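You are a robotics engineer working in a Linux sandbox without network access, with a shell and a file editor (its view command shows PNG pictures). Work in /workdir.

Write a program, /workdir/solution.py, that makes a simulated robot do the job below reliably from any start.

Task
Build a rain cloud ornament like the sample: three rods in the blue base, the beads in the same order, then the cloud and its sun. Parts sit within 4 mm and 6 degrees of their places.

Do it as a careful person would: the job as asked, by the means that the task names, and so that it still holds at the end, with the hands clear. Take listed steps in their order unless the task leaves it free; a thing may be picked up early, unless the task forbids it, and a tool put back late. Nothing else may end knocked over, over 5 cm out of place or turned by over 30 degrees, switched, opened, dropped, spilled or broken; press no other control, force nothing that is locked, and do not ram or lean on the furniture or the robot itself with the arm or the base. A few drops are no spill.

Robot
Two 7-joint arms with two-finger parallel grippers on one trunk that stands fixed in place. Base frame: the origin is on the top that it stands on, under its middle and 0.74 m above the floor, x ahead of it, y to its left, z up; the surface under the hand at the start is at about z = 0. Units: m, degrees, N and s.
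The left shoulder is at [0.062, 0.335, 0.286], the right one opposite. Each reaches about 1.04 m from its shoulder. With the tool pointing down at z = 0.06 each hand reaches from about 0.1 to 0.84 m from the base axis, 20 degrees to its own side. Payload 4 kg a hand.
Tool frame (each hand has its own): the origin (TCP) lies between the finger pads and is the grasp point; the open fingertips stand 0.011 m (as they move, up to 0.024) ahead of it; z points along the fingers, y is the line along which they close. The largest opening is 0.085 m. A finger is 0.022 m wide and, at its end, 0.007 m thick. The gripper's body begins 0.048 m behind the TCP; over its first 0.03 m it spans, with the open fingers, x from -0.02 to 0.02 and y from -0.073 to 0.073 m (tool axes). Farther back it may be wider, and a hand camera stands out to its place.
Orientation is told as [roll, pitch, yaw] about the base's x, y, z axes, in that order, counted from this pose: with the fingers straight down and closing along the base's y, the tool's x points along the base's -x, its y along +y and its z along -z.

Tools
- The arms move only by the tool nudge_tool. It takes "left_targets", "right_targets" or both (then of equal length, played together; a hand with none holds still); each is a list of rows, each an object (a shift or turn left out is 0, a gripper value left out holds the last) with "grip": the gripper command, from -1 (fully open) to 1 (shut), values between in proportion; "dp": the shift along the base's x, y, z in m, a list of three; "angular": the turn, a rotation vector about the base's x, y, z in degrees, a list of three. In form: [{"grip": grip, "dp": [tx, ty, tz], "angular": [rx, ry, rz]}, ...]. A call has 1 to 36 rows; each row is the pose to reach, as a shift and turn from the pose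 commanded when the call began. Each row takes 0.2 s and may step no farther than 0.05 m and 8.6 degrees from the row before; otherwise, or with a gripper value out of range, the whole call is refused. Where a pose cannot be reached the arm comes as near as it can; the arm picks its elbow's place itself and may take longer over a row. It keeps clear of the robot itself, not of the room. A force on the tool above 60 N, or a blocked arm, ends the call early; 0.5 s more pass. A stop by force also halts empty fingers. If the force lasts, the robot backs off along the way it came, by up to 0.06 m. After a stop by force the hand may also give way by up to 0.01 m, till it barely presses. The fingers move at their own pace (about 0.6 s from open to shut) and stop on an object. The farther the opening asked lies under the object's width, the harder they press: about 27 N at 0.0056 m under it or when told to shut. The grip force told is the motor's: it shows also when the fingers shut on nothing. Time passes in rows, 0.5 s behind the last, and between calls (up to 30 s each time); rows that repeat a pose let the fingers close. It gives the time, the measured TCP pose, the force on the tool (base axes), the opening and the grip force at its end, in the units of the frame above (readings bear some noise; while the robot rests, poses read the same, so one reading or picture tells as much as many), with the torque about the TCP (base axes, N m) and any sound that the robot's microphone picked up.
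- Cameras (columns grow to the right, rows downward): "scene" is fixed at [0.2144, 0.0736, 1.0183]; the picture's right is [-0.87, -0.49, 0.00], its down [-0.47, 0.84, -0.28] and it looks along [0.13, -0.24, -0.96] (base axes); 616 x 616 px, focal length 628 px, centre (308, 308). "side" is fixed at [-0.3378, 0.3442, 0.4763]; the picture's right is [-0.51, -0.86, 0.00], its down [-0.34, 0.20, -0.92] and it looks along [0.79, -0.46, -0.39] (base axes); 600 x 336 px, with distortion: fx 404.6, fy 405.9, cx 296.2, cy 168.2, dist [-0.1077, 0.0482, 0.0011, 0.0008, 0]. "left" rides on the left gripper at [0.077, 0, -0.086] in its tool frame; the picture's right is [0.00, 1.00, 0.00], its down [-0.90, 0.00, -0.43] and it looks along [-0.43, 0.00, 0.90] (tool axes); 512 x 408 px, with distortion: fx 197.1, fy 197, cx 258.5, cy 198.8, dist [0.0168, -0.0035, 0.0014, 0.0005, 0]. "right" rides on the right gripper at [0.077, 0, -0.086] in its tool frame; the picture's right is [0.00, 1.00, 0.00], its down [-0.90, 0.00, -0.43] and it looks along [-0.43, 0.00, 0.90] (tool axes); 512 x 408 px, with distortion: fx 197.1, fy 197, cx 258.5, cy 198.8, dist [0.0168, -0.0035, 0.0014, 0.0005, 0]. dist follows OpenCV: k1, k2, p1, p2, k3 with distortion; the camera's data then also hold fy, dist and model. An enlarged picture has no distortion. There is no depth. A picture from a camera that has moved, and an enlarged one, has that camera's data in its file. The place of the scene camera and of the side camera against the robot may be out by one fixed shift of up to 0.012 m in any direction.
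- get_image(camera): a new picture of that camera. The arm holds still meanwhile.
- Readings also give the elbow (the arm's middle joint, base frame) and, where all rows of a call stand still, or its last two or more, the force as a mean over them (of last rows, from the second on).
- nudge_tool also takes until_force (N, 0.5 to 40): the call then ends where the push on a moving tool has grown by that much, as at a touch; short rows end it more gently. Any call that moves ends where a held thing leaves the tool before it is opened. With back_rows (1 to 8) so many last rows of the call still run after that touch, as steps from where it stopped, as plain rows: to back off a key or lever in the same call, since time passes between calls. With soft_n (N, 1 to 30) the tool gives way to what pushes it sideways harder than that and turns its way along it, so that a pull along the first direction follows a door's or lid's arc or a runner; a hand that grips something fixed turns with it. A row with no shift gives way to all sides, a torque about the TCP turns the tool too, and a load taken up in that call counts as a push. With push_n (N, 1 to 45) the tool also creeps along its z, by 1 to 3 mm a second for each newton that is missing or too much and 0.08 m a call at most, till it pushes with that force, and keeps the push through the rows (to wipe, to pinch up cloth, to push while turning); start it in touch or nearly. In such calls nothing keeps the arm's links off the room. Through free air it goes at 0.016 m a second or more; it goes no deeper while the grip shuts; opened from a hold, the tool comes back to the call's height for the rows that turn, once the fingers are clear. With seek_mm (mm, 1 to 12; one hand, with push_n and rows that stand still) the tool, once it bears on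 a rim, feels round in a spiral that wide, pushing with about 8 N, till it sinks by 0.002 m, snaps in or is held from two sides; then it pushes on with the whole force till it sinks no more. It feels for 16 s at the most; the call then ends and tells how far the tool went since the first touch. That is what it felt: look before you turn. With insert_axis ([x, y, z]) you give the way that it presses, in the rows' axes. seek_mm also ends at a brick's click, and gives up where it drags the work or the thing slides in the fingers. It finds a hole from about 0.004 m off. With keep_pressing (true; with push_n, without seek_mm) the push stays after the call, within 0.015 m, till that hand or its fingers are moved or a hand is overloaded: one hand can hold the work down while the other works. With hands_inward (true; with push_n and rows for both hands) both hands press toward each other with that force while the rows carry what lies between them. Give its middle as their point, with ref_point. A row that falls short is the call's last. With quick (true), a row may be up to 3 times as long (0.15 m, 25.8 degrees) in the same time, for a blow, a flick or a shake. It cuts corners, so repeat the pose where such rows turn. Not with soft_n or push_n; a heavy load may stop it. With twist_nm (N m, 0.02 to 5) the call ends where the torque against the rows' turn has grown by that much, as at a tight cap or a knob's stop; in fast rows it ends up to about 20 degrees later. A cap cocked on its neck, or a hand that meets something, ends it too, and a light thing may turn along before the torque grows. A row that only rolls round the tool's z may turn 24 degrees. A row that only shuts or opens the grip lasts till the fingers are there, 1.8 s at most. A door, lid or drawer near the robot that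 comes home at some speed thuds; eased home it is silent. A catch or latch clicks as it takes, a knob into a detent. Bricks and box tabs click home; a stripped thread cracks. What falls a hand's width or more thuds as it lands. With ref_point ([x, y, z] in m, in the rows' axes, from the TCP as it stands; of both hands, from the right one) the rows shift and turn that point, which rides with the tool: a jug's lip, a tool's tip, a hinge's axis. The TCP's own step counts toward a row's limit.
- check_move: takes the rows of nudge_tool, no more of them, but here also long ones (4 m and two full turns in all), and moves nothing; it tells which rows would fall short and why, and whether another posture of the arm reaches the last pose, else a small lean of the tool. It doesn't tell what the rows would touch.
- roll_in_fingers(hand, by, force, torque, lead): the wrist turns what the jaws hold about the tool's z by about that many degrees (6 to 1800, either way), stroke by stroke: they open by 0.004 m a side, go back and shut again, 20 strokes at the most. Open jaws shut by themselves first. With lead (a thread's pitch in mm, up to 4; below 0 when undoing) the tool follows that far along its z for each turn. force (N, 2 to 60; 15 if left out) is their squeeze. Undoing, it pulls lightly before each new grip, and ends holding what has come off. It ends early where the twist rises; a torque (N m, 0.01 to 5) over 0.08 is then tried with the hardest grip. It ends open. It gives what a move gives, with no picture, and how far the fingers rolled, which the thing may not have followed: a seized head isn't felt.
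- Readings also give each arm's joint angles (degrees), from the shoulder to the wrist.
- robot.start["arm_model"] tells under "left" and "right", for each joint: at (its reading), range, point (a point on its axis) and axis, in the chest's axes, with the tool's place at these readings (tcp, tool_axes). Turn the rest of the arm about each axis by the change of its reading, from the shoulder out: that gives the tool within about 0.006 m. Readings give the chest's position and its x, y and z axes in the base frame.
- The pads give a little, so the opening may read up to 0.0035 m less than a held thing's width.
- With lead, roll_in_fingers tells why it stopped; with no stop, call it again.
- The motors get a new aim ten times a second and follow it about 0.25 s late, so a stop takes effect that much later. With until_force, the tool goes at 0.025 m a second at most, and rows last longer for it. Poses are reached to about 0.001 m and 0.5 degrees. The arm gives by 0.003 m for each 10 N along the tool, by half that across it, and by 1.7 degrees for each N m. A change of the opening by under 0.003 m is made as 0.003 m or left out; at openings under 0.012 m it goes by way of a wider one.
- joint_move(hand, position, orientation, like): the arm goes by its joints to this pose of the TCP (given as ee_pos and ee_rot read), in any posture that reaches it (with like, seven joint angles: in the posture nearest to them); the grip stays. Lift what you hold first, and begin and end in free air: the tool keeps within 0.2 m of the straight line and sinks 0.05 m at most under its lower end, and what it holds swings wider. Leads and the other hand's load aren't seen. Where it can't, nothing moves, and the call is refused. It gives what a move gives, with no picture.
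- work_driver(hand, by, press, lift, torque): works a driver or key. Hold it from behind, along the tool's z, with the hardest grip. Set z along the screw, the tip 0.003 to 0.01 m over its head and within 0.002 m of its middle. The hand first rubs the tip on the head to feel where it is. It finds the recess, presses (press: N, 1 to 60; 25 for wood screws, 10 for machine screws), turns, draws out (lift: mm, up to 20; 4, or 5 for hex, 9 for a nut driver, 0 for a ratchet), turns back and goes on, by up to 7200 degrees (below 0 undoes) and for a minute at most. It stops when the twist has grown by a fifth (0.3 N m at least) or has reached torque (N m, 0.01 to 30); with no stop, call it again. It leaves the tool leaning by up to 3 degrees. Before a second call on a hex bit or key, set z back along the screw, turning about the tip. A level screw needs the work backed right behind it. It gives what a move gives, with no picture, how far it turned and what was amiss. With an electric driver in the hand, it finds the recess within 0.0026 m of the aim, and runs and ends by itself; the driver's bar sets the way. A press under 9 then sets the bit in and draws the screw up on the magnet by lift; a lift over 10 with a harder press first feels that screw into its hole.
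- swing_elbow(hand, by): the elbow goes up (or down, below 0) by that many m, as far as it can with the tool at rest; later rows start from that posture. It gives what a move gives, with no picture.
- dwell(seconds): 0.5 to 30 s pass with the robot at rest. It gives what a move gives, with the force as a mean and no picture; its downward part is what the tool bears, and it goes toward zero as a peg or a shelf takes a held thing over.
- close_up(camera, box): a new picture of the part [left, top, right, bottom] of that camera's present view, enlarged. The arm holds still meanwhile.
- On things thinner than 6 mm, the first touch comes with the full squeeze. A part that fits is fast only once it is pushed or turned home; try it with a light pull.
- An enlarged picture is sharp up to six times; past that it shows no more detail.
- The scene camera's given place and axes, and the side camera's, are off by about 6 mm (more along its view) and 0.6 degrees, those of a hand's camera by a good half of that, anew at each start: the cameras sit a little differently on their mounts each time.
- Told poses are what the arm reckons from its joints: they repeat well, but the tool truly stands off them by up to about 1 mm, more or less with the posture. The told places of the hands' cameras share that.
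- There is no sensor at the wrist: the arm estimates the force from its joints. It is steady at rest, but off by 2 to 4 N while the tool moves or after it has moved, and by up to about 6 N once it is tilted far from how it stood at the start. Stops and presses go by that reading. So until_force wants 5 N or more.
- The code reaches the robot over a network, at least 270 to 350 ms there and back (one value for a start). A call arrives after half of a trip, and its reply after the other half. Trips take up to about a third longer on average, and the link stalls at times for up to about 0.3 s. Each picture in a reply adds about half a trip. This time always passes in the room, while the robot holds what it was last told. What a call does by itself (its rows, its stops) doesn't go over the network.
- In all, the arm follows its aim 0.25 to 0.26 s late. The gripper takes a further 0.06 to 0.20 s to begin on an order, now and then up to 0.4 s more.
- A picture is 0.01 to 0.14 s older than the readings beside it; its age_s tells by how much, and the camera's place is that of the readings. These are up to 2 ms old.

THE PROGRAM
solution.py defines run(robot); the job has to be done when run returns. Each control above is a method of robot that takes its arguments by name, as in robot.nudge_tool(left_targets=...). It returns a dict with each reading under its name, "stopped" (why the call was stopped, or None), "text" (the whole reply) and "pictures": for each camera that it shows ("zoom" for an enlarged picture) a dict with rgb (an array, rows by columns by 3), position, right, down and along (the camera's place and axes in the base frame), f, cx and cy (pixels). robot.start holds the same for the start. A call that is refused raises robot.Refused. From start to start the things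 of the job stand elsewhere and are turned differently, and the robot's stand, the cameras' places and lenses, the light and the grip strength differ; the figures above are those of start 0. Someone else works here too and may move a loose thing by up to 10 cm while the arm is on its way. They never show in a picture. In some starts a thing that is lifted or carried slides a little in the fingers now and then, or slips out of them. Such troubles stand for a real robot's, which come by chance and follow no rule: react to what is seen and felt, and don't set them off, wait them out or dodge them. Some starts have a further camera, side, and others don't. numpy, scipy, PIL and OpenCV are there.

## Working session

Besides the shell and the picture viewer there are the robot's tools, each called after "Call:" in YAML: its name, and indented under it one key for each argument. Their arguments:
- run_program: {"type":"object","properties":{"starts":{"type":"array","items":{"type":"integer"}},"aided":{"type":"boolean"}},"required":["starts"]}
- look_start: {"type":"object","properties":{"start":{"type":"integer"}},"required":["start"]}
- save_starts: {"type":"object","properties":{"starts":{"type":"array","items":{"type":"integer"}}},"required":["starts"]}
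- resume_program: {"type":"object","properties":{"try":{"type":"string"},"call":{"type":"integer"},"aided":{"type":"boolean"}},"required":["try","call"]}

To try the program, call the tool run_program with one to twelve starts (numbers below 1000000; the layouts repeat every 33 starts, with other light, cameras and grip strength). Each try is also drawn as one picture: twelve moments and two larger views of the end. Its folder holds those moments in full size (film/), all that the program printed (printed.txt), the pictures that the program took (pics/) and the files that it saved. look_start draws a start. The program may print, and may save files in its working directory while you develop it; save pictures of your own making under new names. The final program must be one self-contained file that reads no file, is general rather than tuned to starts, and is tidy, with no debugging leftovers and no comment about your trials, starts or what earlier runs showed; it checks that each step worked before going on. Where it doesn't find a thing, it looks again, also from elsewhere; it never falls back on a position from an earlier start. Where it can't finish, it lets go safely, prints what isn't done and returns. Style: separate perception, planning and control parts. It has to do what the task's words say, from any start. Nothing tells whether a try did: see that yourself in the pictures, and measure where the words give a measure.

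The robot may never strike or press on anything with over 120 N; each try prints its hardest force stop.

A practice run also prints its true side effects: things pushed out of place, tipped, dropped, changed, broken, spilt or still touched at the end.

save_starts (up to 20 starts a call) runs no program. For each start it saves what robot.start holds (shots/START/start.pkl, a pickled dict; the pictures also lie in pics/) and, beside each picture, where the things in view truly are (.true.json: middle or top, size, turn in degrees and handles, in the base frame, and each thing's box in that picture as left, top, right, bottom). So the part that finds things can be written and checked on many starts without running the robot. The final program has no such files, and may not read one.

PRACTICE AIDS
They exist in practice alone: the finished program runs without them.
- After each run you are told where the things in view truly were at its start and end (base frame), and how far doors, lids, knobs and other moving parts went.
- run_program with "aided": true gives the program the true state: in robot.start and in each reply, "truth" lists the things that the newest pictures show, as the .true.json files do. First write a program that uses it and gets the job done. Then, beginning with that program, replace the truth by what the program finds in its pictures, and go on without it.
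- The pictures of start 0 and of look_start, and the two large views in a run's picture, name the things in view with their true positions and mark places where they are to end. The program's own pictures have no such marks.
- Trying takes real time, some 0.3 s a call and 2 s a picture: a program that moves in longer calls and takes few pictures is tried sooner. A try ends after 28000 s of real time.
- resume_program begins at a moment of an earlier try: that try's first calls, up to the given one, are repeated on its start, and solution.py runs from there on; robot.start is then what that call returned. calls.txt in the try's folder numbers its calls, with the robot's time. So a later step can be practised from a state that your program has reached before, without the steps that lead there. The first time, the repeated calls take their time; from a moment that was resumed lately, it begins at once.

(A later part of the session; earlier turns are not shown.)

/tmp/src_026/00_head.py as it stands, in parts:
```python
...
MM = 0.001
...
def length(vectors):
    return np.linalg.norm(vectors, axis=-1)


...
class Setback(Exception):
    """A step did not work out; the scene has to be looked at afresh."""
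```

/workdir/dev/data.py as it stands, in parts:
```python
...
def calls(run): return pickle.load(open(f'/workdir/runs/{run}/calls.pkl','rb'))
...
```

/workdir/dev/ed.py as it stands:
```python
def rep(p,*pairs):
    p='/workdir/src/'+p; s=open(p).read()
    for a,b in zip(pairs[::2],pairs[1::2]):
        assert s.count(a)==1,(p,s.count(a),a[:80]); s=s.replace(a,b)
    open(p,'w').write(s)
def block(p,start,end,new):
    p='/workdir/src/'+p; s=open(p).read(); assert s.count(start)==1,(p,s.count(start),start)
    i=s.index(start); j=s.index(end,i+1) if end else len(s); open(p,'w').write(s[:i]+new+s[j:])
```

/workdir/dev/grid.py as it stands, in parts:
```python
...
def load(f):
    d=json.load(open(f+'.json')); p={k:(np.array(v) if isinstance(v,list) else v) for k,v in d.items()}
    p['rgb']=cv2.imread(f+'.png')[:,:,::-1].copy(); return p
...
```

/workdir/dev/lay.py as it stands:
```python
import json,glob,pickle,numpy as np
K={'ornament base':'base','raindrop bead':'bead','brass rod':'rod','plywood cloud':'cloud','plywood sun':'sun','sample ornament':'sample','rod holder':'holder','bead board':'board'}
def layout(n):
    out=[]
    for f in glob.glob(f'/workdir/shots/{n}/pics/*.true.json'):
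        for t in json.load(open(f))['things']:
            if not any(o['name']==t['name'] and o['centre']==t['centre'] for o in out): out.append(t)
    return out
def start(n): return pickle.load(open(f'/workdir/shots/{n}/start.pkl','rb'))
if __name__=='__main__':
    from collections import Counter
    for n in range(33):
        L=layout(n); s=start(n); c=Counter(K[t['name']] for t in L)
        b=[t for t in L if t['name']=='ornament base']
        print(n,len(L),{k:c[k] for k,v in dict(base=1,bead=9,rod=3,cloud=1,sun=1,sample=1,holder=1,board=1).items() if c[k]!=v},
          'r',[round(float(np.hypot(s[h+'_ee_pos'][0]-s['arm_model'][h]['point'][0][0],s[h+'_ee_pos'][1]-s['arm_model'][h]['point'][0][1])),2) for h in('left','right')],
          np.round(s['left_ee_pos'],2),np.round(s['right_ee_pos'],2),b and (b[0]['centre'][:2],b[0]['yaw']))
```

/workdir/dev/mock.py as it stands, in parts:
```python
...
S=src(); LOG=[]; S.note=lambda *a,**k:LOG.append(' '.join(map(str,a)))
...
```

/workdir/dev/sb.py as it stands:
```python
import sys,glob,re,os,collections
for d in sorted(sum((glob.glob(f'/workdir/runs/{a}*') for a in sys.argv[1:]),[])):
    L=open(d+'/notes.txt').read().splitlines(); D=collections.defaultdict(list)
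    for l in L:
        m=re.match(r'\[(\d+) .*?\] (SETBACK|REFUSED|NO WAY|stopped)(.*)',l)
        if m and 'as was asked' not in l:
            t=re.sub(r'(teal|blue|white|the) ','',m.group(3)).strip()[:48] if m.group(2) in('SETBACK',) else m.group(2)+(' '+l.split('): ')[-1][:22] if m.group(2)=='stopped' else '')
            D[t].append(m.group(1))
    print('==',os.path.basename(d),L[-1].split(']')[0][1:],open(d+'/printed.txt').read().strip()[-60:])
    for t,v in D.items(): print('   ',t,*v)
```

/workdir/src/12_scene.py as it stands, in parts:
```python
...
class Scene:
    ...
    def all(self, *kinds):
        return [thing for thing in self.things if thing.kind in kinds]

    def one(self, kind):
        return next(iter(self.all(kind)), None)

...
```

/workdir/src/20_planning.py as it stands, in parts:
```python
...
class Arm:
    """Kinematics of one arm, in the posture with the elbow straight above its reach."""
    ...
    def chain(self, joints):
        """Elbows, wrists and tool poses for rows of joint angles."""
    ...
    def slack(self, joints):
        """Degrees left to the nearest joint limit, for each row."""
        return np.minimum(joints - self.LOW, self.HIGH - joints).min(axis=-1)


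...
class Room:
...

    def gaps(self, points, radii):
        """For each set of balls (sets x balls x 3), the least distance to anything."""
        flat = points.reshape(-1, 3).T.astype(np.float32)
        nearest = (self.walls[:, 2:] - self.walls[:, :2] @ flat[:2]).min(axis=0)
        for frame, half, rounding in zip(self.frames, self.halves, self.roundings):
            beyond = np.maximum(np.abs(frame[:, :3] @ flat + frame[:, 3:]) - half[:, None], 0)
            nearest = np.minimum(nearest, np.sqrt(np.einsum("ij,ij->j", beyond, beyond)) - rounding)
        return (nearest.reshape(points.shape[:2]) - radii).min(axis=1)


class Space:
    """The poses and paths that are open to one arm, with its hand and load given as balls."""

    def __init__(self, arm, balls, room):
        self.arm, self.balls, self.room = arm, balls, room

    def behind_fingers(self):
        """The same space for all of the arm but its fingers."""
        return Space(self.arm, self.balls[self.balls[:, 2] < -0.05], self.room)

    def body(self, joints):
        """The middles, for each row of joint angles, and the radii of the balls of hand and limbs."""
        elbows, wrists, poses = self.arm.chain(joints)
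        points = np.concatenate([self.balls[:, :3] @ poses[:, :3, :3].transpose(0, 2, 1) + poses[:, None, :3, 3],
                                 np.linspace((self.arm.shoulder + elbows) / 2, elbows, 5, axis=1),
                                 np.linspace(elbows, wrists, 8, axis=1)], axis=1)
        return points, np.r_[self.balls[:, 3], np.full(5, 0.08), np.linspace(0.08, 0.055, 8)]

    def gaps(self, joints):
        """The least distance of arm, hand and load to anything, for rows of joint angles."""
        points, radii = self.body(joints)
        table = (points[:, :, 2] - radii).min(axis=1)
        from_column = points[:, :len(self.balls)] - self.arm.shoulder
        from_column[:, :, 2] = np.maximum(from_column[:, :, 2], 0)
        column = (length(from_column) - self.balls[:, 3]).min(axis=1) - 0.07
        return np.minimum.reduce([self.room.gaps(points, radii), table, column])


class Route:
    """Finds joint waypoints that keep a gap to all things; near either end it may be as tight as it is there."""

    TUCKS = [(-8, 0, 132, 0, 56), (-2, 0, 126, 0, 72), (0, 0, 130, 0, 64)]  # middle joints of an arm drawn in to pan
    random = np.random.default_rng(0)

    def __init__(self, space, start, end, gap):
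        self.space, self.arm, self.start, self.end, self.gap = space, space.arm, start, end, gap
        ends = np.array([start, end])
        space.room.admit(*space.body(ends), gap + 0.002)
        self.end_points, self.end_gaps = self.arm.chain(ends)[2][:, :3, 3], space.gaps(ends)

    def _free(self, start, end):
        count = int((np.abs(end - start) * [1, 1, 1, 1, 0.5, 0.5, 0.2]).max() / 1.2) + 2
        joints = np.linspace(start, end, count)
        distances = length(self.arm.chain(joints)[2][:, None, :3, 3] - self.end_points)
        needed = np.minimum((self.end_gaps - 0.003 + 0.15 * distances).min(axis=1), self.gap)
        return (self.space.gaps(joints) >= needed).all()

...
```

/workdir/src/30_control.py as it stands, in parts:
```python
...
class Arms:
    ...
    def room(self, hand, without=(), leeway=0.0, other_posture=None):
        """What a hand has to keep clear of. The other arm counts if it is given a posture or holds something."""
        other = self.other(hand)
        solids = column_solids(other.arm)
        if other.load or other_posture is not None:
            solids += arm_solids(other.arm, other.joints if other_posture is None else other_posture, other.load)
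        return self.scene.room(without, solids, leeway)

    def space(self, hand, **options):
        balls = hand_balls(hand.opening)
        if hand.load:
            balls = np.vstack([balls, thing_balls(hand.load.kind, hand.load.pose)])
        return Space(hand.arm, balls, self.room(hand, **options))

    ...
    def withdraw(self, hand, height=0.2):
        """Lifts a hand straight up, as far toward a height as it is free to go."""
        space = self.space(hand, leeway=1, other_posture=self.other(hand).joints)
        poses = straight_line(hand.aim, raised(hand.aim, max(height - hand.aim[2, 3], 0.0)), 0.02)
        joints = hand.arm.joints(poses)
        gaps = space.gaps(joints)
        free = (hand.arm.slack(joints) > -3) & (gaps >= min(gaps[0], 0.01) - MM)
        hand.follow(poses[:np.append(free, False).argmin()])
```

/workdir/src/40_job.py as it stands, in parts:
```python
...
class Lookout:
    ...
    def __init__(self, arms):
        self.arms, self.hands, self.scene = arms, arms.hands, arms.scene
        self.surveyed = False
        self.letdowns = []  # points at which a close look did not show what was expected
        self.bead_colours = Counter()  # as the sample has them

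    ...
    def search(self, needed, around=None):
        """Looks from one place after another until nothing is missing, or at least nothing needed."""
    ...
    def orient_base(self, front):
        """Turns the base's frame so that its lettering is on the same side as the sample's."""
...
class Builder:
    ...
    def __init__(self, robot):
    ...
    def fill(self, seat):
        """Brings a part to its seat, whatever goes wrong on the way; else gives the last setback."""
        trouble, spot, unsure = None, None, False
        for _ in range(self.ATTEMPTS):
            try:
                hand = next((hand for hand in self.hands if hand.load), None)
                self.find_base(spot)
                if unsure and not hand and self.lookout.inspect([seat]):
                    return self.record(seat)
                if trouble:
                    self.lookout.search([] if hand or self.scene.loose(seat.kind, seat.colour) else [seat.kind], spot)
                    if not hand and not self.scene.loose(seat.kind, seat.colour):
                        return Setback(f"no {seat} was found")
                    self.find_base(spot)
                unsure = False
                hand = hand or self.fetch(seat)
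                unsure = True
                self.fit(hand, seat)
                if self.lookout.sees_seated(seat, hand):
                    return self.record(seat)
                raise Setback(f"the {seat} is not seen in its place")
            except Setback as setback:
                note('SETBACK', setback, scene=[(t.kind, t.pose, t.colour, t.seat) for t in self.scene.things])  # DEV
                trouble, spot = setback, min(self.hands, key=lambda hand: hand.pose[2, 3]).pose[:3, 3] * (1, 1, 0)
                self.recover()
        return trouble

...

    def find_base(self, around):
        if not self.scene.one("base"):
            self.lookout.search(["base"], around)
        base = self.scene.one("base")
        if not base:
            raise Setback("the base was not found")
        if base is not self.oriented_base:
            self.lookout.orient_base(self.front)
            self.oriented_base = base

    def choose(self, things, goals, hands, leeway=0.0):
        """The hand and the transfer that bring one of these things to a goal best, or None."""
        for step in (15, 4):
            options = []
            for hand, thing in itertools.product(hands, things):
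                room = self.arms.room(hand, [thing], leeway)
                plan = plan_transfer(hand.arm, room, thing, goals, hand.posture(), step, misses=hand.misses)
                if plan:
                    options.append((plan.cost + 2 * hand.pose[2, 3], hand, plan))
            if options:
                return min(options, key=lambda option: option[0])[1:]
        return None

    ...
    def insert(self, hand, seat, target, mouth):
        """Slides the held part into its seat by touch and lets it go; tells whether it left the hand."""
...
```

```bash
cd /workdir && python - <<'E'
import sys; sys.path.insert(0,'dev')
from ed import *
block('20_planning.py','    def gaps(self, points, radii):','class Space:','''    def all_gaps(self, points, radii):
        """For each obstacle and each set of balls (sets x balls x 3), the least distance between them."""
        flat = points.reshape(-1, 3).T.astype(np.float32)
        distances = [(self.walls[:, 2:] - self.walls[:, :2] @ flat[:2]).min(axis=0)]
        for frame, half, rounding in zip(self.frames, self.halves, self.roundings):
            beyond = np.maximum(np.abs(frame[:, :3] @ flat + frame[:, 3:]) - half[:, None], 0)
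            distances.append(np.sqrt(np.einsum("ij,ij->j", beyond, beyond)) - rounding)
        return (np.reshape(distances, (-1, *points.shape[:2])) - np.float32(radii)).min(axis=2)

    def gaps(self, points, radii):
        """For each set of balls, the least distance to anything."""
        return self.all_gaps(points, radii).min(axis=0)


''')
block('20_planning.py','    def gaps(self, joints):','class Route:','''    def all_gaps(self, joints):
        """For each obstacle and each row of joint angles, its least distance to arm, hand and load."""
        points, radii = self.body(joints)
        table = (points[:, :, 2] - radii).min(axis=1)
        from_column = points[:, :len(self.balls)] - self.arm.shoulder
        from_column[:, :, 2] = np.maximum(from_column[:, :, 2], 0)
        column = (length(from_column) - self.balls[:, 3]).min(axis=1) - 0.07
        return np.vstack([self.room.all_gaps(points, radii), table, column])

    def gaps(self, joints):
        """For each row of joint angles, the least distance to anything."""
        return self.all_gaps(joints).min(axis=0)


''')
rep('20_planning.py',
'''    """Finds joint waypoints that keep a gap to all things; near either end it may be as tight as it is there."""''',
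'''    """Finds joint waypoints that keep a gap to each obstacle; near either end it may be as tight as it is there."""''',
'space.gaps(ends)','space.all_gaps(ends)',
'''        needed = np.minimum((self.end_gaps - 0.003 + 0.15 * distances).min(axis=1), self.gap)
        return (self.space.gaps(joints) >= needed).all()''',
'''        needed = np.minimum((self.end_gaps[:, None] - 0.003 + 0.15 * distances).min(axis=2), self.gap)
        return (self.space.all_gaps(joints) >= needed).all()''')
rep('30_control.py','''        gaps = space.gaps(joints)
        free = (hand.arm.slack(joints) > -3) & (gaps >= min(gaps[0], 0.01) - MM)''',
'''        gaps = space.all_gaps(joints)
        free = (hand.arm.slack(joints) > -3) & (gaps >= np.minimum(gaps[:, :1], 0.01) - MM).all(axis=0)''')
E
(OMP_NUM_THREADS=1 timeout 560 python dev/mock.py '023*' '024_start11[1-6]' > /tmp/mock_a 2>&1 &); OMP_NUM_THREADS=1 timeout 560 python dev/mock.py '024_start11[7-9]' '024_start12*' '025*' > /tmp/mock_b 2>&1; sleep 10; cat /tmp/mock_[ab] | grep -v '\[\]$'; cat /tmp/mock_[ab] | awk '{s+=$2} END {print NR, s}';  awk '{s+=$2} END {print NR, s}' /tmp/mock_all
```

```text
31 425
33 503
```

```bash
cd /workdir && cat /tmp/mock_[ab] | grep -v '\[\]$'; cat > dev/dur.py <<'E'
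import sys; sys.path.insert(0,'/workdir/dev')
from mock import *
X=[];T=[];N=[]
for d in sorted(sum((glob.glob(f'/workdir/runs/{a}*') for a in sys.argv[1:]),[])):
    c=calls(os.path.basename(d)); last=c[0]['reply']; st=last
    arms={h:S.Arm(st['arm_model'][h],np.array(st['chest position'])) for h in('left','right')}
    for i,x in enumerate(c[1:],1):
        r=x['reply']
        if 'left_ee_pos' not in r: continue
        if x['name']=='joint_move':
            h=x['args']['hand']; q0,q1=np.array(last[h+'_joint angles']),np.array(r[h+'_joint angles'])
            P=arms[h].chain(np.linspace(q0,q1,20))[2][:,:3,3]
            dev=np.abs(q1-x['args']['like'])
            e=np.linalg.norm(arms[h].chain(q1)[0]-arms[h].chain(x['args']['like'])[0])
            if e>.06 and not r['stopped']: print('posture',os.path.basename(d),i,dev.round(),e.round(3))
            if c[i-1]['name']=='joint_move' and 'clock' in c[i-1]['reply'] and c[i-1]['args']['hand']==h and not r['stopped']:
                X.append([np.abs(q1-q0).max(),S.length(np.diff(P,axis=0)).sum()]); T.append(r['clock']-last['clock']); N.append((os.path.basename(d),i))
        last=r
X=np.array(X);T=np.array(T)
from scipy.optimize import least_squares
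f=lambda p:p[0]+np.maximum(p[1]*X[:,0],p[2]*X[:,1])
p=least_squares(lambda p:f(p)-T,[1,.03,5],loss='soft_l1',f_scale=.1).x; res=T-f(p); print(p,len(T),np.percentile(res,[1,10,50,90,99]))
for k in np.argsort(-res)[:8]: print(N[k],X[k],T[k].round(1),res[k].round(1))
E
python dev/dur.py 023 024 025 031 > /tmp/dur; grep -c posture /tmp/dur; grep posture /tmp/dur | awk '{print $NF, $0}' | sort -rn | head -6 | cut -d' ' -f2-; grep -v posture /tmp/dur
```

```text
0
[0.99 0.05 3.53] 1708 [-0.5  -0.24  0.01  0.14  0.51]
('025_start131', 290) [0.6 0. ] 7.1 6.1
('024_start118', 308) [120.7    0.29] 10.9 3.9
('025_start129', 290) [134.6    0.27] 9.3 1.6
('031_start205', 378) [3.3  0.01] 2.4 1.2
('031_start205', 377) [35.7  0.3] 4.0 1.2
('031_start201', 223) [80.2   0.38] 5.9 0.9
('024_start114', 43) [11.3   0.09] 2.3 0.7
('031_start208', 89) [23.8   0.14] 2.9 0.7
```

```bash
cd /workdir && python - <<'E'
import sys; sys.path.insert(0,'dev')
from ed import *
rep('20_planning.py',
'''    def __init__(self, arm, balls, room):
        self.arm, self.balls, self.room = arm, balls, room
''','''    def __init__(self, arm, balls, room, floor=0.0):
        self.arm, self.balls, self.room, self.floor = arm, balls, room, floor
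''',
'table = (points[:, :, 2] - radii).min(axis=1)','table = (points[:, :, 2] - radii).min(axis=1) - self.floor',
'''    random = np.random.default_rng(0)
''','''    CLUTTER = 0.045  # height over the table that is left to things that may have been moved unseen
    random = np.random.default_rng(0)
''',
'''        self.space, self.arm, self.start, self.end, self.gap = space, space.arm, start, end, gap
''','''        self.space = space = Space(space.arm, space.balls, space.room, self.CLUTTER)
        self.arm, self.start, self.end, self.gap = space.arm, start, end, gap
''')
rep('40_job.py','''                self.find_base(spot)
                if unsure''','''                if not self.find_base(spot):
                    return Setback("the base was not found")
                if unsure''',
'''                        return Setback(f"no {seat} was found")
                    self.find_base(spot)
''','''                        return Setback(f"no {seat} was found")
                    if not self.find_base(spot):
                        continue
''')
block('40_job.py','    def find_base(','    def choose(','''    def find_base(self, around):
        """The base, which is sought and oriented anew if it has been lost; None if it is nowhere to be seen."""
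        if not self.scene.one("base"):
            self.lookout.search(["base"], around)
        base = self.scene.one("base")
        if base and base is not self.oriented_base:
            self.lookout.orient_base(self.front)
            self.oriented_base = base
        return base

''')
E
(OMP_NUM_THREADS=1 timeout 560 python dev/mock.py '023*' '024_start11[1-6]' > /tmp/mock_a 2>&1 &); OMP_NUM_THREADS=1 timeout 560 python dev/mock.py '024_start11[7-9]' '024_start12*' '025*' > /tmp/mock_b 2>&1; sleep 40; cat /tmp/mock_[ab] | grep -v '\[\]$'; cat /tmp/mock_[ab] | awk '{s+=$2} END {print NR, s}'; ./build.sh dev
```

```text
32 426
2314 solution.py
```

Call:
run_program:
  starts: [210,211,212,213,214,215,216,217,218,219,220,221]

```text
start 210: the program ran to its end; ended at 628 s after 388 calls; force stops 0; side effects: none; picture: runs/032_start210/film.png
truly, at the start (base frame, m): ornament base middle [0.229, -0.226, 0.015], turned 8.0 degrees; raindrop bead middle [0.38, -0.115, 0.014], turned -71.0 degrees; raindrop bead middle [0.471, 0.184, 0.014], turned 117.0 degrees; raindrop bead middle [0.238, 0.094, 0.026], turned -79.0 degrees; raindrop bead middle [0.272, -0.104, 0.014], turned -57.0 degrees; raindrop bead middle [0.417, -0.032, 0.014], turned 66.0 degrees; raindrop bead middle [0.371, -0.002, 0.014], turned 83.0 degrees; raindrop bead middle [0.459, 0.059, 0.014], turned -122.0 degrees; raindrop bead middle [0.206, -0.14, 0.014], turned -82.0 degrees; raindrop bead middle [0.348, -0.253, 0.014], turned -24.0 degrees; brass rod middle [0.361, -0.373, 0.076], turned -119.0 degrees; brass rod middle [0.34, -0.412, 0.076], turned -119.0 degrees; brass rod middle [0.318, -0.451, 0.076], turned -119.0 degrees; plywood cloud middle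 [0.47, -0.377, 0.029], turned -31.0 degrees; plywood sun middle [0.269, -0.447, 0.039], turned -119.0 degrees; sample ornament middle [0.626, -0.383, 0.121], turned -78.0 degrees
truly, at the end (base frame, m): ornament base middle [0.229, -0.226, 0.015], turned 8.0 degrees; raindrop bead middle [0.229, -0.226, 0.071], turned -55.0 degrees; raindrop bead middle [0.271, -0.22, 0.044], turned 48.0 degrees; raindrop bead middle [0.271, -0.22, 0.071], turned -142.0 degrees; raindrop bead middle [0.229, -0.226, 0.044], turned -78.0 degrees; raindrop bead middle [0.188, -0.233, 0.044], turned 86.0 degrees; raindrop bead middle [0.188, -0.233, 0.071], turned 95.0 degrees; raindrop bead middle [0.23, -0.227, 0.098], turned -130.0 degrees; raindrop bead middle [0.188, -0.232, 0.098], turned -139.0 degrees; raindrop bead middle [0.271, -0.221, 0.098], turned -45.0 degrees; brass rod middle [0.229, -0.227, 0.072], turned -112.0 degrees; brass rod middle [0.188, -0.232, 0.072], turned -112.0 degrees; brass rod middle [0.271, -0.221, 0.072], turned -60.0 degrees; plywood cloud middle [0.23, -0.227, 0.151], turned 8.0 degrees; plywood sun middle [0.271, -0.221, 0.172], turned -173.0 degrees; bead board middle [0.231, 0.072, 0.01], turned -61.0 degrees
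The ornament is built.

start 211: the program ran to its end; ended at 773 s after 429 calls; force stops 0; side effects: none; picture: runs/032_start211/film.png
truly, at the start (base frame, m): ornament base middle [0.149, -0.188, 0.015], turned -5.0 degrees; raindrop bead middle [0.436, -0.03, 0.014], turned 33.0 degrees; raindrop bead middle [0.479, 0.085, 0.014], turned -15.0 degrees; raindrop bead middle [0.323, 0.162, 0.026], turned -73.0 degrees; raindrop bead middle [0.316, -0.186, 0.014], turned 76.0 degrees; raindrop bead middle [0.447, -0.109, 0.014], turned 172.0 degrees; raindrop bead middle [0.252, -0.096, 0.014], turned 172.0 degrees; raindrop bead middle [0.325, -0.014, 0.014], turned -41.0 degrees; raindrop bead middle [0.376, 0.214, 0.014], turned 110.0 degrees; raindrop bead middle [0.474, -0.195, 0.014], turned 17.0 degrees; brass rod middle [0.5, -0.311, 0.076], turned -117.0 degrees; brass rod middle [0.48, -0.351, 0.076], turned -117.0 degrees; brass rod middle [0.459, -0.391, 0.076], turned -117.0 degrees; plywood cloud middle [0.198, -0.356, 0.029], turned -132.0 degrees; plywood sun middle [0.41, -0.389, 0.039], turned -117.0 degrees; rod holder middle [0.431, -0.337, 0.02], turned -117.0 degrees
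truly, at the end (base frame, m): ornament base middle [0.149, -0.188, 0.015], turned -5.0 degrees; raindrop bead middle [0.107, -0.184, 0.044], turned 86.0 degrees; raindrop bead middle [0.191, -0.192, 0.044], turned -68.0 degrees; raindrop bead middle [0.107, -0.184, 0.098], turned 47.0 degrees; raindrop bead middle [0.148, -0.188, 0.044], turned 15.0 degrees; raindrop bead middle [0.148, -0.188, 0.071], turned 105.0 degrees; raindrop bead middle [0.149, -0.188, 0.098], turned 152.0 degrees; raindrop bead middle [0.106, -0.184, 0.071], turned -33.0 degrees; raindrop bead middle [0.19, -0.192, 0.071], turned 69.0 degrees; raindrop bead middle [0.19, -0.192, 0.098], turned -38.0 degrees; brass rod middle [0.19, -0.192, 0.072], turned 179.0 degrees; brass rod middle [0.149, -0.188, 0.072], turned -154.0 degrees; brass rod middle [0.107, -0.184, 0.072], turned -111.0 degrees; plywood cloud middle [0.15, -0.188, 0.151], turned -5.0 degrees; plywood sun middle [0.191, -0.191, 0.172], turned -6.0 degrees; bead board middle [0.367, 0.097, 0.01], turned -94.0 degrees
The ornament is built.

start 212: the program ran to its end; ended at 709 s after 411 calls; force stops 0; side effects: none; picture: runs/032_start212/film.png
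truly, at the start (base frame, m): ornament base middle [0.337, 0.22, 0.015], turned 170.0 degrees; raindrop bead middle [0.215, -0.137, 0.014], turned 159.0 degrees; raindrop bead middle [-0.024, 0.156, 0.014], turned 75.0 degrees; raindrop bead middle [0.189, 0.119, 0.026], turned -144.0 degrees; raindrop bead middle [0.366, 0.028, 0.014], turned 101.0 degrees; raindrop bead middle [0.236, 0.001, 0.014], turned 159.0 degrees; raindrop bead middle [0.298, -0.057, 0.014], turned -142.0 degrees; raindrop bead middle [0.406, -0.11, 0.014], turned -79.0 degrees; raindrop bead middle [0.181, -0.082, 0.014], turned 152.0 degrees; raindrop bead middle [0.264, -0.241, 0.014], turned 60.0 degrees; brass rod middle [0.464, -0.227, 0.076], turned -68.0 degrees; brass rod middle [0.481, -0.269, 0.076], turned -68.0 degrees; brass rod middle [0.497, -0.31, 0.076], turned -68.0 degrees; plywood cloud middle [0.55, -0.148, 0.029], turned -175.0 degrees; plywood sun middle [0.463, -0.345, 0.039], turned -68.0 degrees; rod holder middle [0.438, -0.296, 0.02], turned -68.0 degrees
truly, at the end (base frame, m): ornament base middle [0.337, 0.22, 0.015], turned 170.0 degrees; raindrop bead middle [0.337, 0.22, 0.071], turned -130.0 degrees; raindrop bead middle [0.296, 0.228, 0.044], turned 60.0 degrees; raindrop bead middle [0.296, 0.228, 0.071], turned -171.0 degrees; raindrop bead middle [0.337, 0.22, 0.044], turned 148.0 degrees; raindrop bead middle [0.296, 0.228, 0.098], turned 149.0 degrees; raindrop bead middle [0.337, 0.22, 0.098], turned -102.0 degrees; raindrop bead middle [0.379, 0.213, 0.071], turned -41.0 degrees; raindrop bead middle [0.38, 0.213, 0.098], turned -156.0 degrees; raindrop bead middle [0.379, 0.213, 0.044], turned 112.0 degrees; brass rod middle [0.337,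 0.221, 0.072], turned -10.0 degrees; brass rod middle [0.296, 0.228, 0.072], turned -143.0 degrees; brass rod middle [0.379, 0.213, 0.072], turned 50.0 degrees; plywood cloud middle [0.337, 0.221, 0.151], turned 169.0 degrees; plywood sun middle [0.297, 0.229, 0.172], turned -11.0 degrees; bead board middle [0.159, 0.116, 0.01], turned -50.0 degrees
The ornament is built.

start 213: the program ran to its end; ended at 702 s after 409 calls; force stops 0; side effects: none; picture: runs/032_start213/film.png
truly, at the start (base frame, m): ornament base middle [0.328, 0.024, 0.015], turned 35.0 degrees; raindrop bead middle [0.022, 0.146, 0.014], turned 150.0 degrees; raindrop bead middle [0.115, 0.202, 0.014], turned -2.0 degrees; raindrop bead middle [0.089, 0.085, 0.026], turned 103.0 degrees; raindrop bead middle [0.214, 0.034, 0.014], turned -129.0 degrees; raindrop bead middle [0.051, 0.221, 0.014], turned 104.0 degrees; raindrop bead middle [0.194, 0.166, 0.014], turned -146.0 degrees; raindrop bead middle [0.199, -0.048, 0.014], turned -57.0 degrees; raindrop bead middle [0.227, 0.131, 0.01], turned 120.0 degrees; raindrop bead middle [0.351, -0.162, 0.014], turned 176.0 degrees; brass rod middle [0.453, -0.163, 0.076], turned -25.0 degrees; brass rod middle [0.494, -0.183, 0.076], turned -25.0 degrees; brass rod middle [0.534, -0.202, 0.076], turned -25.0 degrees; plywood cloud middle [0.261, -0.171, 0.029], turned 140.0 degrees; plywood sun middle [0.533, -0.251, 0.039], turned -25.0 degrees; rod holder middle [0.481, -0.232, 0.02], turned -25.0 degrees
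truly, at the end (base frame, m): ornament base middle [0.328, 0.024, 0.015], turned 35.0 degrees; raindrop bead middle [0.294, 0.0, 0.044], turned 94.0 degrees; raindrop bead middle [0.363, 0.048, 0.044], turned 147.0 degrees; raindrop bead middle [0.329, 0.024, 0.044], turned 115.0 degrees; raindrop bead middle [0.293, -0.001, 0.098], turned -125.0 degrees; raindrop bead middle [0.363, 0.048, 0.098], turned 162.0 degrees; raindrop bead middle [0.328, 0.024, 0.098], turned -168.0 degrees; raindrop bead middle [0.294, -0.001, 0.071], turned -70.0 degrees; raindrop bead middle [0.363, 0.048, 0.071], turned 89.0 degrees; raindrop bead middle [0.329, 0.024, 0.071], turned -155.0 degrees; brass rod middle [0.328, 0.024, 0.072], turned 6.0 degrees; brass rod middle [0.294, -0.001, 0.072], turned 5.0 degrees; brass rod middle [0.363, 0.048, 0.072], turned 31.0 degrees; plywood cloud middle [0.33, 0.024, 0.151], turned 35.0 degrees; plywood sun middle [0.363, 0.048, 0.172], turned 35.0 degrees; bead board middle [0.102, 0.088, 0.01], turned -45.0 degrees
The ornament is built.

start 214: the program ran to its end; ended at 661 s after 375 calls; force stops 0; side effects: none; picture: runs/032_start214/film.png
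truly, at the start (base frame, m): ornament base middle [0.419, -0.116, 0.015], turned -25.0 degrees; raindrop bead middle [0.281, 0.21, 0.014], turned -62.0 degrees; raindrop bead middle [0.471, -0.012, 0.014], turned -69.0 degrees; raindrop bead middle [0.371, 0.218, 0.014], turned 82.0 degrees; raindrop bead middle [0.187, 0.024, 0.026], turned -157.0 degrees; raindrop bead middle [0.211, -0.196, 0.014], turned -46.0 degrees; raindrop bead middle [0.233, 0.142, 0.014], turned -30.0 degrees; raindrop bead middle [0.22, 0.195, 0.014], turned -55.0 degrees; raindrop bead middle [0.313, -0.022, 0.011], turned 55.0 degrees; raindrop bead middle [0.246, -0.117, 0.014], turned -92.0 degrees; brass rod middle [0.326, -0.337, 0.076], turned -120.0 degrees; brass rod middle [0.304, -0.376, 0.076], turned -120.0 degrees; brass rod middle [0.281, -0.415, 0.076], turned -120.0 degrees; plywood cloud middle [0.462, -0.277, 0.029], turned -111.0 degrees; plywood sun middle [0.232, -0.41, 0.039], turned -120.0 degrees; sample ornament middle [0.617, -0.216, 0.121], turned -63.0 degrees
truly, at the end (base frame, m): ornament base middle [0.419, -0.116, 0.015], turned -25.0 degrees; raindrop bead middle [0.419, -0.116, 0.071], turned -83.0 degrees; raindrop bead middle [0.419, -0.116, 0.098], turned -86.0 degrees; raindrop bead middle [0.419, -0.116, 0.044], turned 46.0 degrees; raindrop bead middle [0.381, -0.099, 0.098], turned -151.0 degrees; raindrop bead middle [0.381, -0.099, 0.044], turned -35.0 degrees; raindrop bead middle [0.381, -0.098, 0.071], turned 5.0 degrees; raindrop bead middle [0.457, -0.134, 0.044], turned -117.0 degrees; raindrop bead middle [0.457, -0.134, 0.071], turned 51.0 degrees; raindrop bead middle [0.457, -0.134, 0.098], turned -47.0 degrees; brass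 rod middle [0.419, -0.116, 0.072], turned -86.0 degrees; brass rod middle [0.381, -0.098, 0.072], turned -115.0 degrees; brass rod middle [0.457, -0.134, 0.072], turned -70.0 degrees; plywood cloud middle [0.42, -0.116, 0.151], turned -24.0 degrees; plywood sun middle [0.458, -0.134, 0.172], turned -24.0 degrees; sample ornament middle [0.617, -0.216, 0.121], turned -63.0 degrees
The ornament is built.

start 215: the program ran to its end; ended at 644 s after 381 calls; force stops 0; side effects: none; picture: runs/032_start215/film.png
truly, at the start (base frame, m): ornament base middle [0.366, -0.154, 0.015], turned 62.0 degrees; raindrop bead middle [0.208, 0.147, 0.01], turned -36.0 degrees; raindrop bead middle [0.084, 0.069, 0.014], turned -24.0 degrees; raindrop bead middle [0.251, 0.078, 0.014], turned -60.0 degrees; raindrop bead middle [0.091, 0.006, 0.026], turned 96.0 degrees; raindrop bead middle [0.264, 0.128, 0.014], turned -75.0 degrees; raindrop bead middle [0.188, 0.027, 0.026], turned -96.0 degrees; raindrop bead middle [0.234, -0.071, 0.014], turned 63.0 degrees; raindrop bead middle [0.092, 0.13, 0.014], turned 122.0 degrees; raindrop bead middle [0.246, -0.26, 0.014], turned 104.0 degrees; brass rod middle [0.463, -0.27, 0.076], turned -67.0 degrees; brass rod middle [0.481, -0.312, 0.076], turned -67.0 degrees; brass rod middle [0.498, -0.353, 0.076], turned -67.0 degrees; plywood cloud middle [0.576, -0.233, 0.029], turned 9.0 degrees; plywood sun middle [0.465, -0.389, 0.039], turned -67.0 degrees; sample ornament middle [0.641, -0.052, 0.121], turned -33.0 degrees
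truly, at the end (base frame, m): ornament base middle [0.366, -0.154, 0.015], turned 62.0 degrees; raindrop bead middle [0.388, -0.116, 0.098], turned 178.0 degrees; raindrop bead middle [0.387, -0.117, 0.044], turned -83.0 degrees; raindrop bead middle [0.367, -0.154, 0.044], turned -78.0 degrees; raindrop bead middle [0.387, -0.117, 0.071], turned 131.0 degrees; raindrop bead middle [0.367, -0.153, 0.071], turned -102.0 degrees; raindrop bead middle [0.367, -0.153, 0.098], turned -138.0 degrees; raindrop bead middle [0.347, -0.191, 0.071], turned 16.0 degrees; raindrop bead middle [0.347, -0.191, 0.098], turned 52.0 degrees; raindrop bead middle [0.346, -0.191, 0.044], turned 68.0 degrees; brass rod middle [0.347, -0.191, 0.072], turned -43.0 degrees; brass rod middle [0.367, -0.154, 0.072], turned -13.0 degrees; brass rod middle [0.387, -0.117, 0.072], turned -29.0 degrees; plywood cloud middle [0.369, -0.152, 0.151], turned 61.0 degrees; plywood sun middle [0.389, -0.116, 0.172], turned -119.0 degrees; bead board middle [0.173, 0.018, 0.01], turned -45.0 degrees
The ornament is built.

start 216: the program ran to its end; ended at 579 s after 359 calls; force stops 0; side effects: none; picture: runs/032_start216/film.png
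truly, at the start (base frame, m): ornament base middle [0.321, -0.237, 0.015], turned 75.0 degrees; raindrop bead middle [0.124, 0.127, 0.014], turned 132.0 degrees; raindrop bead middle [0.049, 0.069, 0.014], turned -50.0 degrees; raindrop bead middle [0.069, 0.117, 0.014], turned 57.0 degrees; raindrop bead middle [0.208, 0.164, 0.014], turned 139.0 degrees; raindrop bead middle [0.184, 0.015, 0.014], turned -33.0 degrees; raindrop bead middle [0.293, -0.117, 0.014], turned 113.0 degrees; raindrop bead middle [0.404, -0.063, 0.014], turned -4.0 degrees; raindrop bead middle [0.38, -0.02, 0.014], turned -139.0 degrees; raindrop bead middle [0.329, 0.018, 0.014], turned 136.0 degrees; brass rod middle [0.549, -0.213, 0.076], turned -51.0 degrees; brass rod middle [0.578, -0.248, 0.076], turned -51.0 degrees; brass rod middle [0.606, -0.282, 0.076], turned -51.0 degrees; plywood cloud middle [0.432, -0.105, 0.029], turned 52.0 degrees; plywood sun middle [0.584, -0.326, 0.039], turned -51.0 degrees; sample ornament middle [0.715, -0.103, 0.121], turned -14.0 degrees
truly, at the end (base frame, m): ornament base middle [0.321, -0.237, 0.015], turned 75.0 degrees; raindrop bead middle [0.311, -0.278, 0.044], turned 125.0 degrees; raindrop bead middle [0.332, -0.197, 0.044], turned -55.0 degrees; raindrop bead middle [0.333, -0.197, 0.071], turned -30.0 degrees; raindrop bead middle [0.312, -0.278, 0.098], turned 142.0 degrees; raindrop bead middle [0.333, -0.197, 0.098], turned -50.0 degrees; raindrop bead middle [0.322, -0.237, 0.098], turned 124.0 degrees; raindrop bead middle [0.311, -0.278, 0.071], turned -40.0 degrees; raindrop bead middle [0.321, -0.238, 0.044], turned -105.0 degrees; raindrop bead middle [0.322, -0.238, 0.071], turned 93.0 degrees; brass rod middle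 [0.321, -0.237, 0.072], turned -30.0 degrees; brass rod middle [0.311, -0.278, 0.072], turned -14.0 degrees; brass rod middle [0.332, -0.197, 0.072], turned -30.0 degrees; plywood cloud middle [0.323, -0.236, 0.151], turned 75.0 degrees; plywood sun middle [0.334, -0.197, 0.172], turned -105.0 degrees; bead board middle [0.154, -0.073, 0.01], turned -31.0 degrees
The ornament is built.

start 217: the program ran to its end; ended at 629 s after 369 calls; force stops 0; side effects: none; picture: runs/032_start217/film.png
truly, at the start (base frame, m): ornament base middle [0.359, -0.12, 0.015], turned -92.0 degrees; raindrop bead middle [0.393, 0.2, 0.014], turned -87.0 degrees; raindrop bead middle [0.43, 0.059, 0.014], turned 100.0 degrees; raindrop bead middle [0.183, -0.029, 0.01], turned 93.0 degrees; raindrop bead middle [0.195, 0.182, 0.014], turned -117.0 degrees; raindrop bead middle [0.24, -0.168, 0.014], turned 134.0 degrees; raindrop bead middle [0.455, 0.108, 0.014], turned 62.0 degrees; raindrop bead middle [0.276, -0.08, 0.014], turned -25.0 degrees; raindrop bead middle [0.289, 0.236, 0.014], turned 57.0 degrees; raindrop bead middle [0.456, -0.026, 0.014], turned 9.0 degrees; brass rod middle [0.334, -0.379, 0.076], turned -122.0 degrees; brass rod middle [0.31, -0.417, 0.076], turned -122.0 degrees; brass rod middle [0.286, -0.455, 0.076], turned -122.0 degrees; plywood cloud middle [0.506, -0.131, 0.029], turned -154.0 degrees; plywood sun middle [0.238, -0.448, 0.039], turned -122.0 degrees; rod holder middle [0.263, -0.399, 0.02], turned -122.0 degrees
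truly, at the end (base frame, m): ornament base middle [0.359, -0.12, 0.015], turned -92.0 degrees; raindrop bead middle [0.361, -0.079, 0.044], turned -85.0 degrees; raindrop bead middle [0.359, -0.12, 0.098], turned 102.0 degrees; raindrop bead middle [0.357, -0.163, 0.071], turned 150.0 degrees; raindrop bead middle [0.361, -0.078, 0.098], turned -164.0 degrees; raindrop bead middle [0.358, -0.163, 0.098], turned 132.0 degrees; raindrop bead middle [0.361, -0.079, 0.071], turned 76.0 degrees; raindrop bead middle [0.357, -0.162, 0.044], turned -67.0 degrees; raindrop bead middle [0.359, -0.121, 0.044], turned -1.0 degrees; raindrop bead middle [0.359, -0.121, 0.071], turned -17.0 degrees; brass rod middle [0.359, -0.12, 0.072], turned -107.0 degrees; brass rod middle [0.361, -0.078, 0.072], turned -93.0 degrees; brass rod middle [0.357, -0.163, 0.072], turned -48.0 degrees; plywood cloud middle [0.36, -0.122, 0.151], turned -92.0 degrees; plywood sun middle [0.358, -0.163, 0.172], turned -93.0 degrees; bead board middle [0.254, 0.082, 0.01], turned -100.0 degrees
The ornament is built.

start 218: the program ran to its end; ended at 622 s after 381 calls; force stops 0; side effects: none; picture: runs/032_start218/film.png
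truly, at the start (base frame, m): ornament base middle [0.312, -0.095, 0.015], turned 105.0 degrees; raindrop bead middle [0.281, 0.217, 0.026], turned -16.0 degrees; raindrop bead middle [0.303, 0.302, 0.014], turned -6.0 degrees; raindrop bead middle [0.188, -0.028, 0.014], turned 15.0 degrees; raindrop bead middle [0.399, -0.127, 0.014], turned 141.0 degrees; raindrop bead middle [0.41, 0.287, 0.014], turned -101.0 degrees; raindrop bead middle [0.376, 0.336, 0.014], turned -115.0 degrees; raindrop bead middle [0.228, 0.309, 0.014], turned 37.0 degrees; raindrop bead middle [0.435, 0.006, 0.014], turned -121.0 degrees; raindrop bead middle [0.445, -0.072, 0.014], turned -33.0 degrees; brass rod middle [0.444, -0.259, 0.076], turned -107.0 degrees; brass rod middle [0.43, -0.302, 0.076], turned -107.0 degrees; brass rod middle [0.417, -0.345, 0.076], turned -107.0 degrees; plywood cloud middle [0.171, -0.233, 0.029], turned -95.0 degrees; plywood sun middle [0.369, -0.351, 0.039], turned -107.0 degrees; sample ornament middle [0.611, -0.278, 0.121], turned -60.0 degrees
truly, at the end (base frame, m): ornament base middle [0.312, -0.095, 0.015], turned 105.0 degrees; raindrop bead middle [0.323, -0.135, 0.044], turned -17.0 degrees; raindrop bead middle [0.323, -0.136, 0.071], turned -95.0 degrees; raindrop bead middle [0.301, -0.054, 0.071], turned 35.0 degrees; raindrop bead middle [0.323, -0.135, 0.098], turned 144.0 degrees; raindrop bead middle [0.301, -0.054, 0.098], turned -53.0 degrees; raindrop bead middle [0.301, -0.054, 0.044], turned -108.0 degrees; raindrop bead middle [0.312, -0.095, 0.098], turned 27.0 degrees; raindrop bead middle [0.312, -0.095, 0.044], turned -80.0 degrees; raindrop bead middle [0.312, -0.095, 0.071], turned 23.0 degrees; brass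 rod middle [0.301, -0.054, 0.072], turned -104.0 degrees; brass rod middle [0.312, -0.095, 0.072], turned -60.0 degrees; brass rod middle [0.323, -0.135, 0.072], turned -44.0 degrees; plywood cloud middle [0.312, -0.094, 0.151], turned 105.0 degrees; plywood sun middle [0.302, -0.055, 0.172], turned -75.0 degrees; rod holder middle [0.38, -0.297, 0.02], turned -107.0 degrees
The ornament is built.

start 219: the program ran to its end; ended at 594 s after 372 calls; force stops 0; side effects: none; picture: runs/032_start219/film.png
truly, at the start (base frame, m): ornament base middle [0.415, -0.189, 0.015], turned -170.0 degrees; raindrop bead middle [0.309, -0.03, 0.014], turned -16.0 degrees; raindrop bead middle [0.446, 0.147, 0.014], turned -81.0 degrees; raindrop bead middle [0.289, -0.076, 0.014], turned 64.0 degrees; raindrop bead middle [0.265, -0.147, 0.014], turned 147.0 degrees; raindrop bead middle [0.411, -0.081, 0.014], turned 34.0 degrees; raindrop bead middle [0.197, -0.203, 0.014], turned -67.0 degrees; raindrop bead middle [0.451, -0.287, 0.014], turned -180.0 degrees; raindrop bead middle [0.361, 0.171, 0.026], turned -134.0 degrees; raindrop bead middle [0.361, -0.013, 0.014], turned -76.0 degrees; brass rod middle [0.285, -0.299, 0.076], turned -69.0 degrees; brass rod middle [0.301, -0.341, 0.076], turned -69.0 degrees; brass rod middle [0.316, -0.383, 0.076], turned -69.0 degrees; plywood cloud middle [0.521, -0.382, 0.029], turned 54.0 degrees; plywood sun middle [0.281, -0.417, 0.039], turned -69.0 degrees; sample ornament middle [0.631, -0.153, 0.121], turned -105.0 degrees
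truly, at the end (base frame, m): ornament base middle [0.415, -0.189, 0.015], turned -170.0 degrees; raindrop bead middle [0.373, -0.196, 0.098], turned 24.0 degrees; raindrop bead middle [0.415, -0.189, 0.098], turned -102.0 degrees; raindrop bead middle [0.457, -0.181, 0.098], turned 25.0 degrees; raindrop bead middle [0.373, -0.196, 0.071], turned -169.0 degrees; raindrop bead middle [0.457, -0.181, 0.044], turned -4.0 degrees; raindrop bead middle [0.374, -0.196, 0.044], turned -38.0 degrees; raindrop bead middle [0.456, -0.182, 0.071], turned -132.0 degrees; raindrop bead middle [0.415, -0.189, 0.044], turned 169.0 degrees; raindrop bead middle [0.415, -0.188, 0.071], turned -78.0 degrees; brass rod middle [0.374, -0.196, 0.072], turned -65.0 degrees; brass rod middle [0.456, -0.181, 0.072], turned -21.0 degrees; brass rod middle [0.415, -0.189, 0.072], turned -20.0 degrees; plywood cloud middle [0.415, -0.189, 0.151], turned -170.0 degrees; plywood sun middle [0.375, -0.196, 0.172], turned 10.0 degrees; bead board middle [0.319, 0.102, 0.01], turned -82.0 degrees
The ornament is built.

start 220: the program ran to its end; ended at 658 s after 375 calls; force stops 0; side effects: none; picture: runs/032_start220/film.png
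truly, at the start (base frame, m): ornament base middle [0.187, -0.195, 0.015], turned 137.0 degrees; raindrop bead middle [0.403, -0.016, 0.014], turned 48.0 degrees; raindrop bead middle [0.252, 0.007, 0.026], turned -21.0 degrees; raindrop bead middle [0.166, 0.152, 0.014], turned -135.0 degrees; raindrop bead middle [0.282, -0.044, 0.014], turned 83.0 degrees; raindrop bead middle [0.379, 0.165, 0.014], turned -91.0 degrees; raindrop bead middle [0.328, -0.157, 0.014], turned -92.0 degrees; raindrop bead middle [0.349, -0.274, 0.014], turned -28.0 degrees; raindrop bead middle [0.419, -0.161, 0.014], turned 136.0 degrees; raindrop bead middle [0.352, -0.096, 0.014], turned 52.0 degrees; brass rod middle [0.306, -0.362, 0.076], turned -89.0 degrees; brass rod middle [0.306, -0.407, 0.076], turned -89.0 degrees; brass rod middle [0.307, -0.452, 0.076], turned -89.0 degrees; plywood cloud middle [0.392, -0.582, 0.029], turned 77.0 degrees; plywood sun middle [0.263, -0.473, 0.039], turned -89.0 degrees; sample ornament middle [0.593, -0.377, 0.121], turned -91.0 degrees
truly, at the end (base frame, m): ornament base middle [0.187, -0.195, 0.015], turned 137.0 degrees; raindrop bead middle [0.218, -0.224, 0.044], turned 43.0 degrees; raindrop bead middle [0.157, -0.167, 0.044], turned -21.0 degrees; raindrop bead middle [0.157, -0.166, 0.071], turned 100.0 degrees; raindrop bead middle [0.218, -0.224, 0.098], turned 85.0 degrees; raindrop bead middle [0.158, -0.167, 0.098], turned -92.0 degrees; raindrop bead middle [0.188, -0.196, 0.098], turned -103.0 degrees; raindrop bead middle [0.218, -0.224, 0.071], turned -32.0 degrees; raindrop bead middle [0.187, -0.195, 0.044], turned 138.0 degrees; raindrop bead middle [0.188, -0.195, 0.071], turned 34.0 degrees; brass rod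 middle [0.188, -0.195, 0.072], turned -104.0 degrees; brass rod middle [0.218, -0.224, 0.072], turned -59.0 degrees; brass rod middle [0.157, -0.166, 0.072], turned 2.0 degrees; plywood cloud middle [0.187, -0.195, 0.151], turned 136.0 degrees; plywood sun middle [0.158, -0.166, 0.172], turned 136.0 degrees; bead board middle [0.222, 0.053, 0.01], turned -97.0 degrees
The ornament is built.

start 221: the program ran to its end; ended at 640 s after 392 calls; force stops 0; side effects: none; picture: runs/032_start221/film.png
truly, at the start (base frame, m): ornament base middle [0.256, -0.176, 0.015], turned 78.0 degrees; raindrop bead middle [0.283, 0.237, 0.014], turned 38.0 degrees; raindrop bead middle [0.482, 0.143, 0.014], turned 141.0 degrees; raindrop bead middle [0.458, 0.01, 0.014], turned 145.0 degrees; raindrop bead middle [0.389, -0.173, 0.014], turned -107.0 degrees; raindrop bead middle [0.229, 0.212, 0.014], turned 89.0 degrees; raindrop bead middle [0.419, -0.124, 0.014], turned 37.0 degrees; raindrop bead middle [0.413, 0.205, 0.014], turned -160.0 degrees; raindrop bead middle [0.34, 0.192, 0.014], turned -169.0 degrees; raindrop bead middle [0.335, -0.038, 0.014], turned -93.0 degrees; brass rod middle [0.398, -0.321, 0.076], turned -90.0 degrees; brass rod middle [0.398, -0.366, 0.076], turned -90.0 degrees; brass rod middle [0.398, -0.411, 0.076], turned -90.0 degrees; plywood cloud middle [0.205, -0.472, 0.029], turned -35.0 degrees; plywood sun middle [0.353, -0.431, 0.039], turned -90.0 degrees; sample ornament middle [0.528, -0.414, 0.121], turned -107.0 degrees
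truly, at the end (base frame, m): ornament base middle [0.256, -0.176, 0.015], turned 78.0 degrees; raindrop bead middle [0.247, -0.217, 0.044], turned -49.0 degrees; raindrop bead middle [0.247, -0.217, 0.071], turned 86.0 degrees; raindrop bead middle [0.256, -0.176, 0.044], turned 135.0 degrees; raindrop bead middle [0.248, -0.217, 0.098], turned -139.0 degrees; raindrop bead middle [0.265, -0.135, 0.098], turned 70.0 degrees; raindrop bead middle [0.256, -0.176, 0.098], turned 8.0 degrees; raindrop bead middle [0.265, -0.135, 0.044], turned 119.0 degrees; raindrop bead middle [0.265, -0.135, 0.071], turned 174.0 degrees; raindrop bead middle [0.256, -0.176, 0.071], turned -98.0 degrees; brass rod middle [0.256, -0.176, 0.072], turned -103.0 degrees; brass rod middle [0.248, -0.217, 0.072], turned -133.0 degrees; brass rod middle [0.265, -0.135, 0.072], turned -87.0 degrees; plywood cloud middle [0.258, -0.175, 0.151], turned 78.0 degrees; plywood sun middle [0.267, -0.134, 0.172], turned -102.0 degrees; rod holder middle [0.348, -0.376, 0.02], turned -90.0 degrees
The ornament is built.
```

```bash
cd /workdir; python dev/sb.py 032; cat /tmp/mock_[ab] | grep -v '\[\]$'
```

```text
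== 032_start210 386 t=624 cpu=43 The ornament is built.
    fingers did not close on bead 184
== 032_start211 427 t=768 cpu=50 The ornament is built.
    stopped the held thing left th 61 222
    rod did not come along 61
    left arm did not get through 222
== 032_start212 409 t=706 cpu=44 The ornament is built.
    stopped the held thing left th 61
    right arm did not get through 61
== 032_start213 407 t=699 cpu=51 The ornament is built.
    bead is not where it was 126
    fingers did not close on bead 184
== 032_start214 373 t=657 cpu=43 The ornament is built.
== 032_start215 379 t=640 cpu=44 The ornament is built.
== 032_start216 357 t=576 cpu=34 The ornament is built.
== 032_start217 367 t=625 cpu=42 The ornament is built.
== 032_start218 379 t=619 cpu=39 The ornament is built.
    bead is not where it was 215
== 032_start219 370 t=590 cpu=36 The ornament is built.
    bead is not where it was 277
== 032_start220 373 t=654 cpu=37 The ornament is built.
== 032_start221 390 t=637 cpu=41 The ornament is built.
    fingers did not close on bead 128
    stopped the held thing left th 340
    cloud did not come along 340
```

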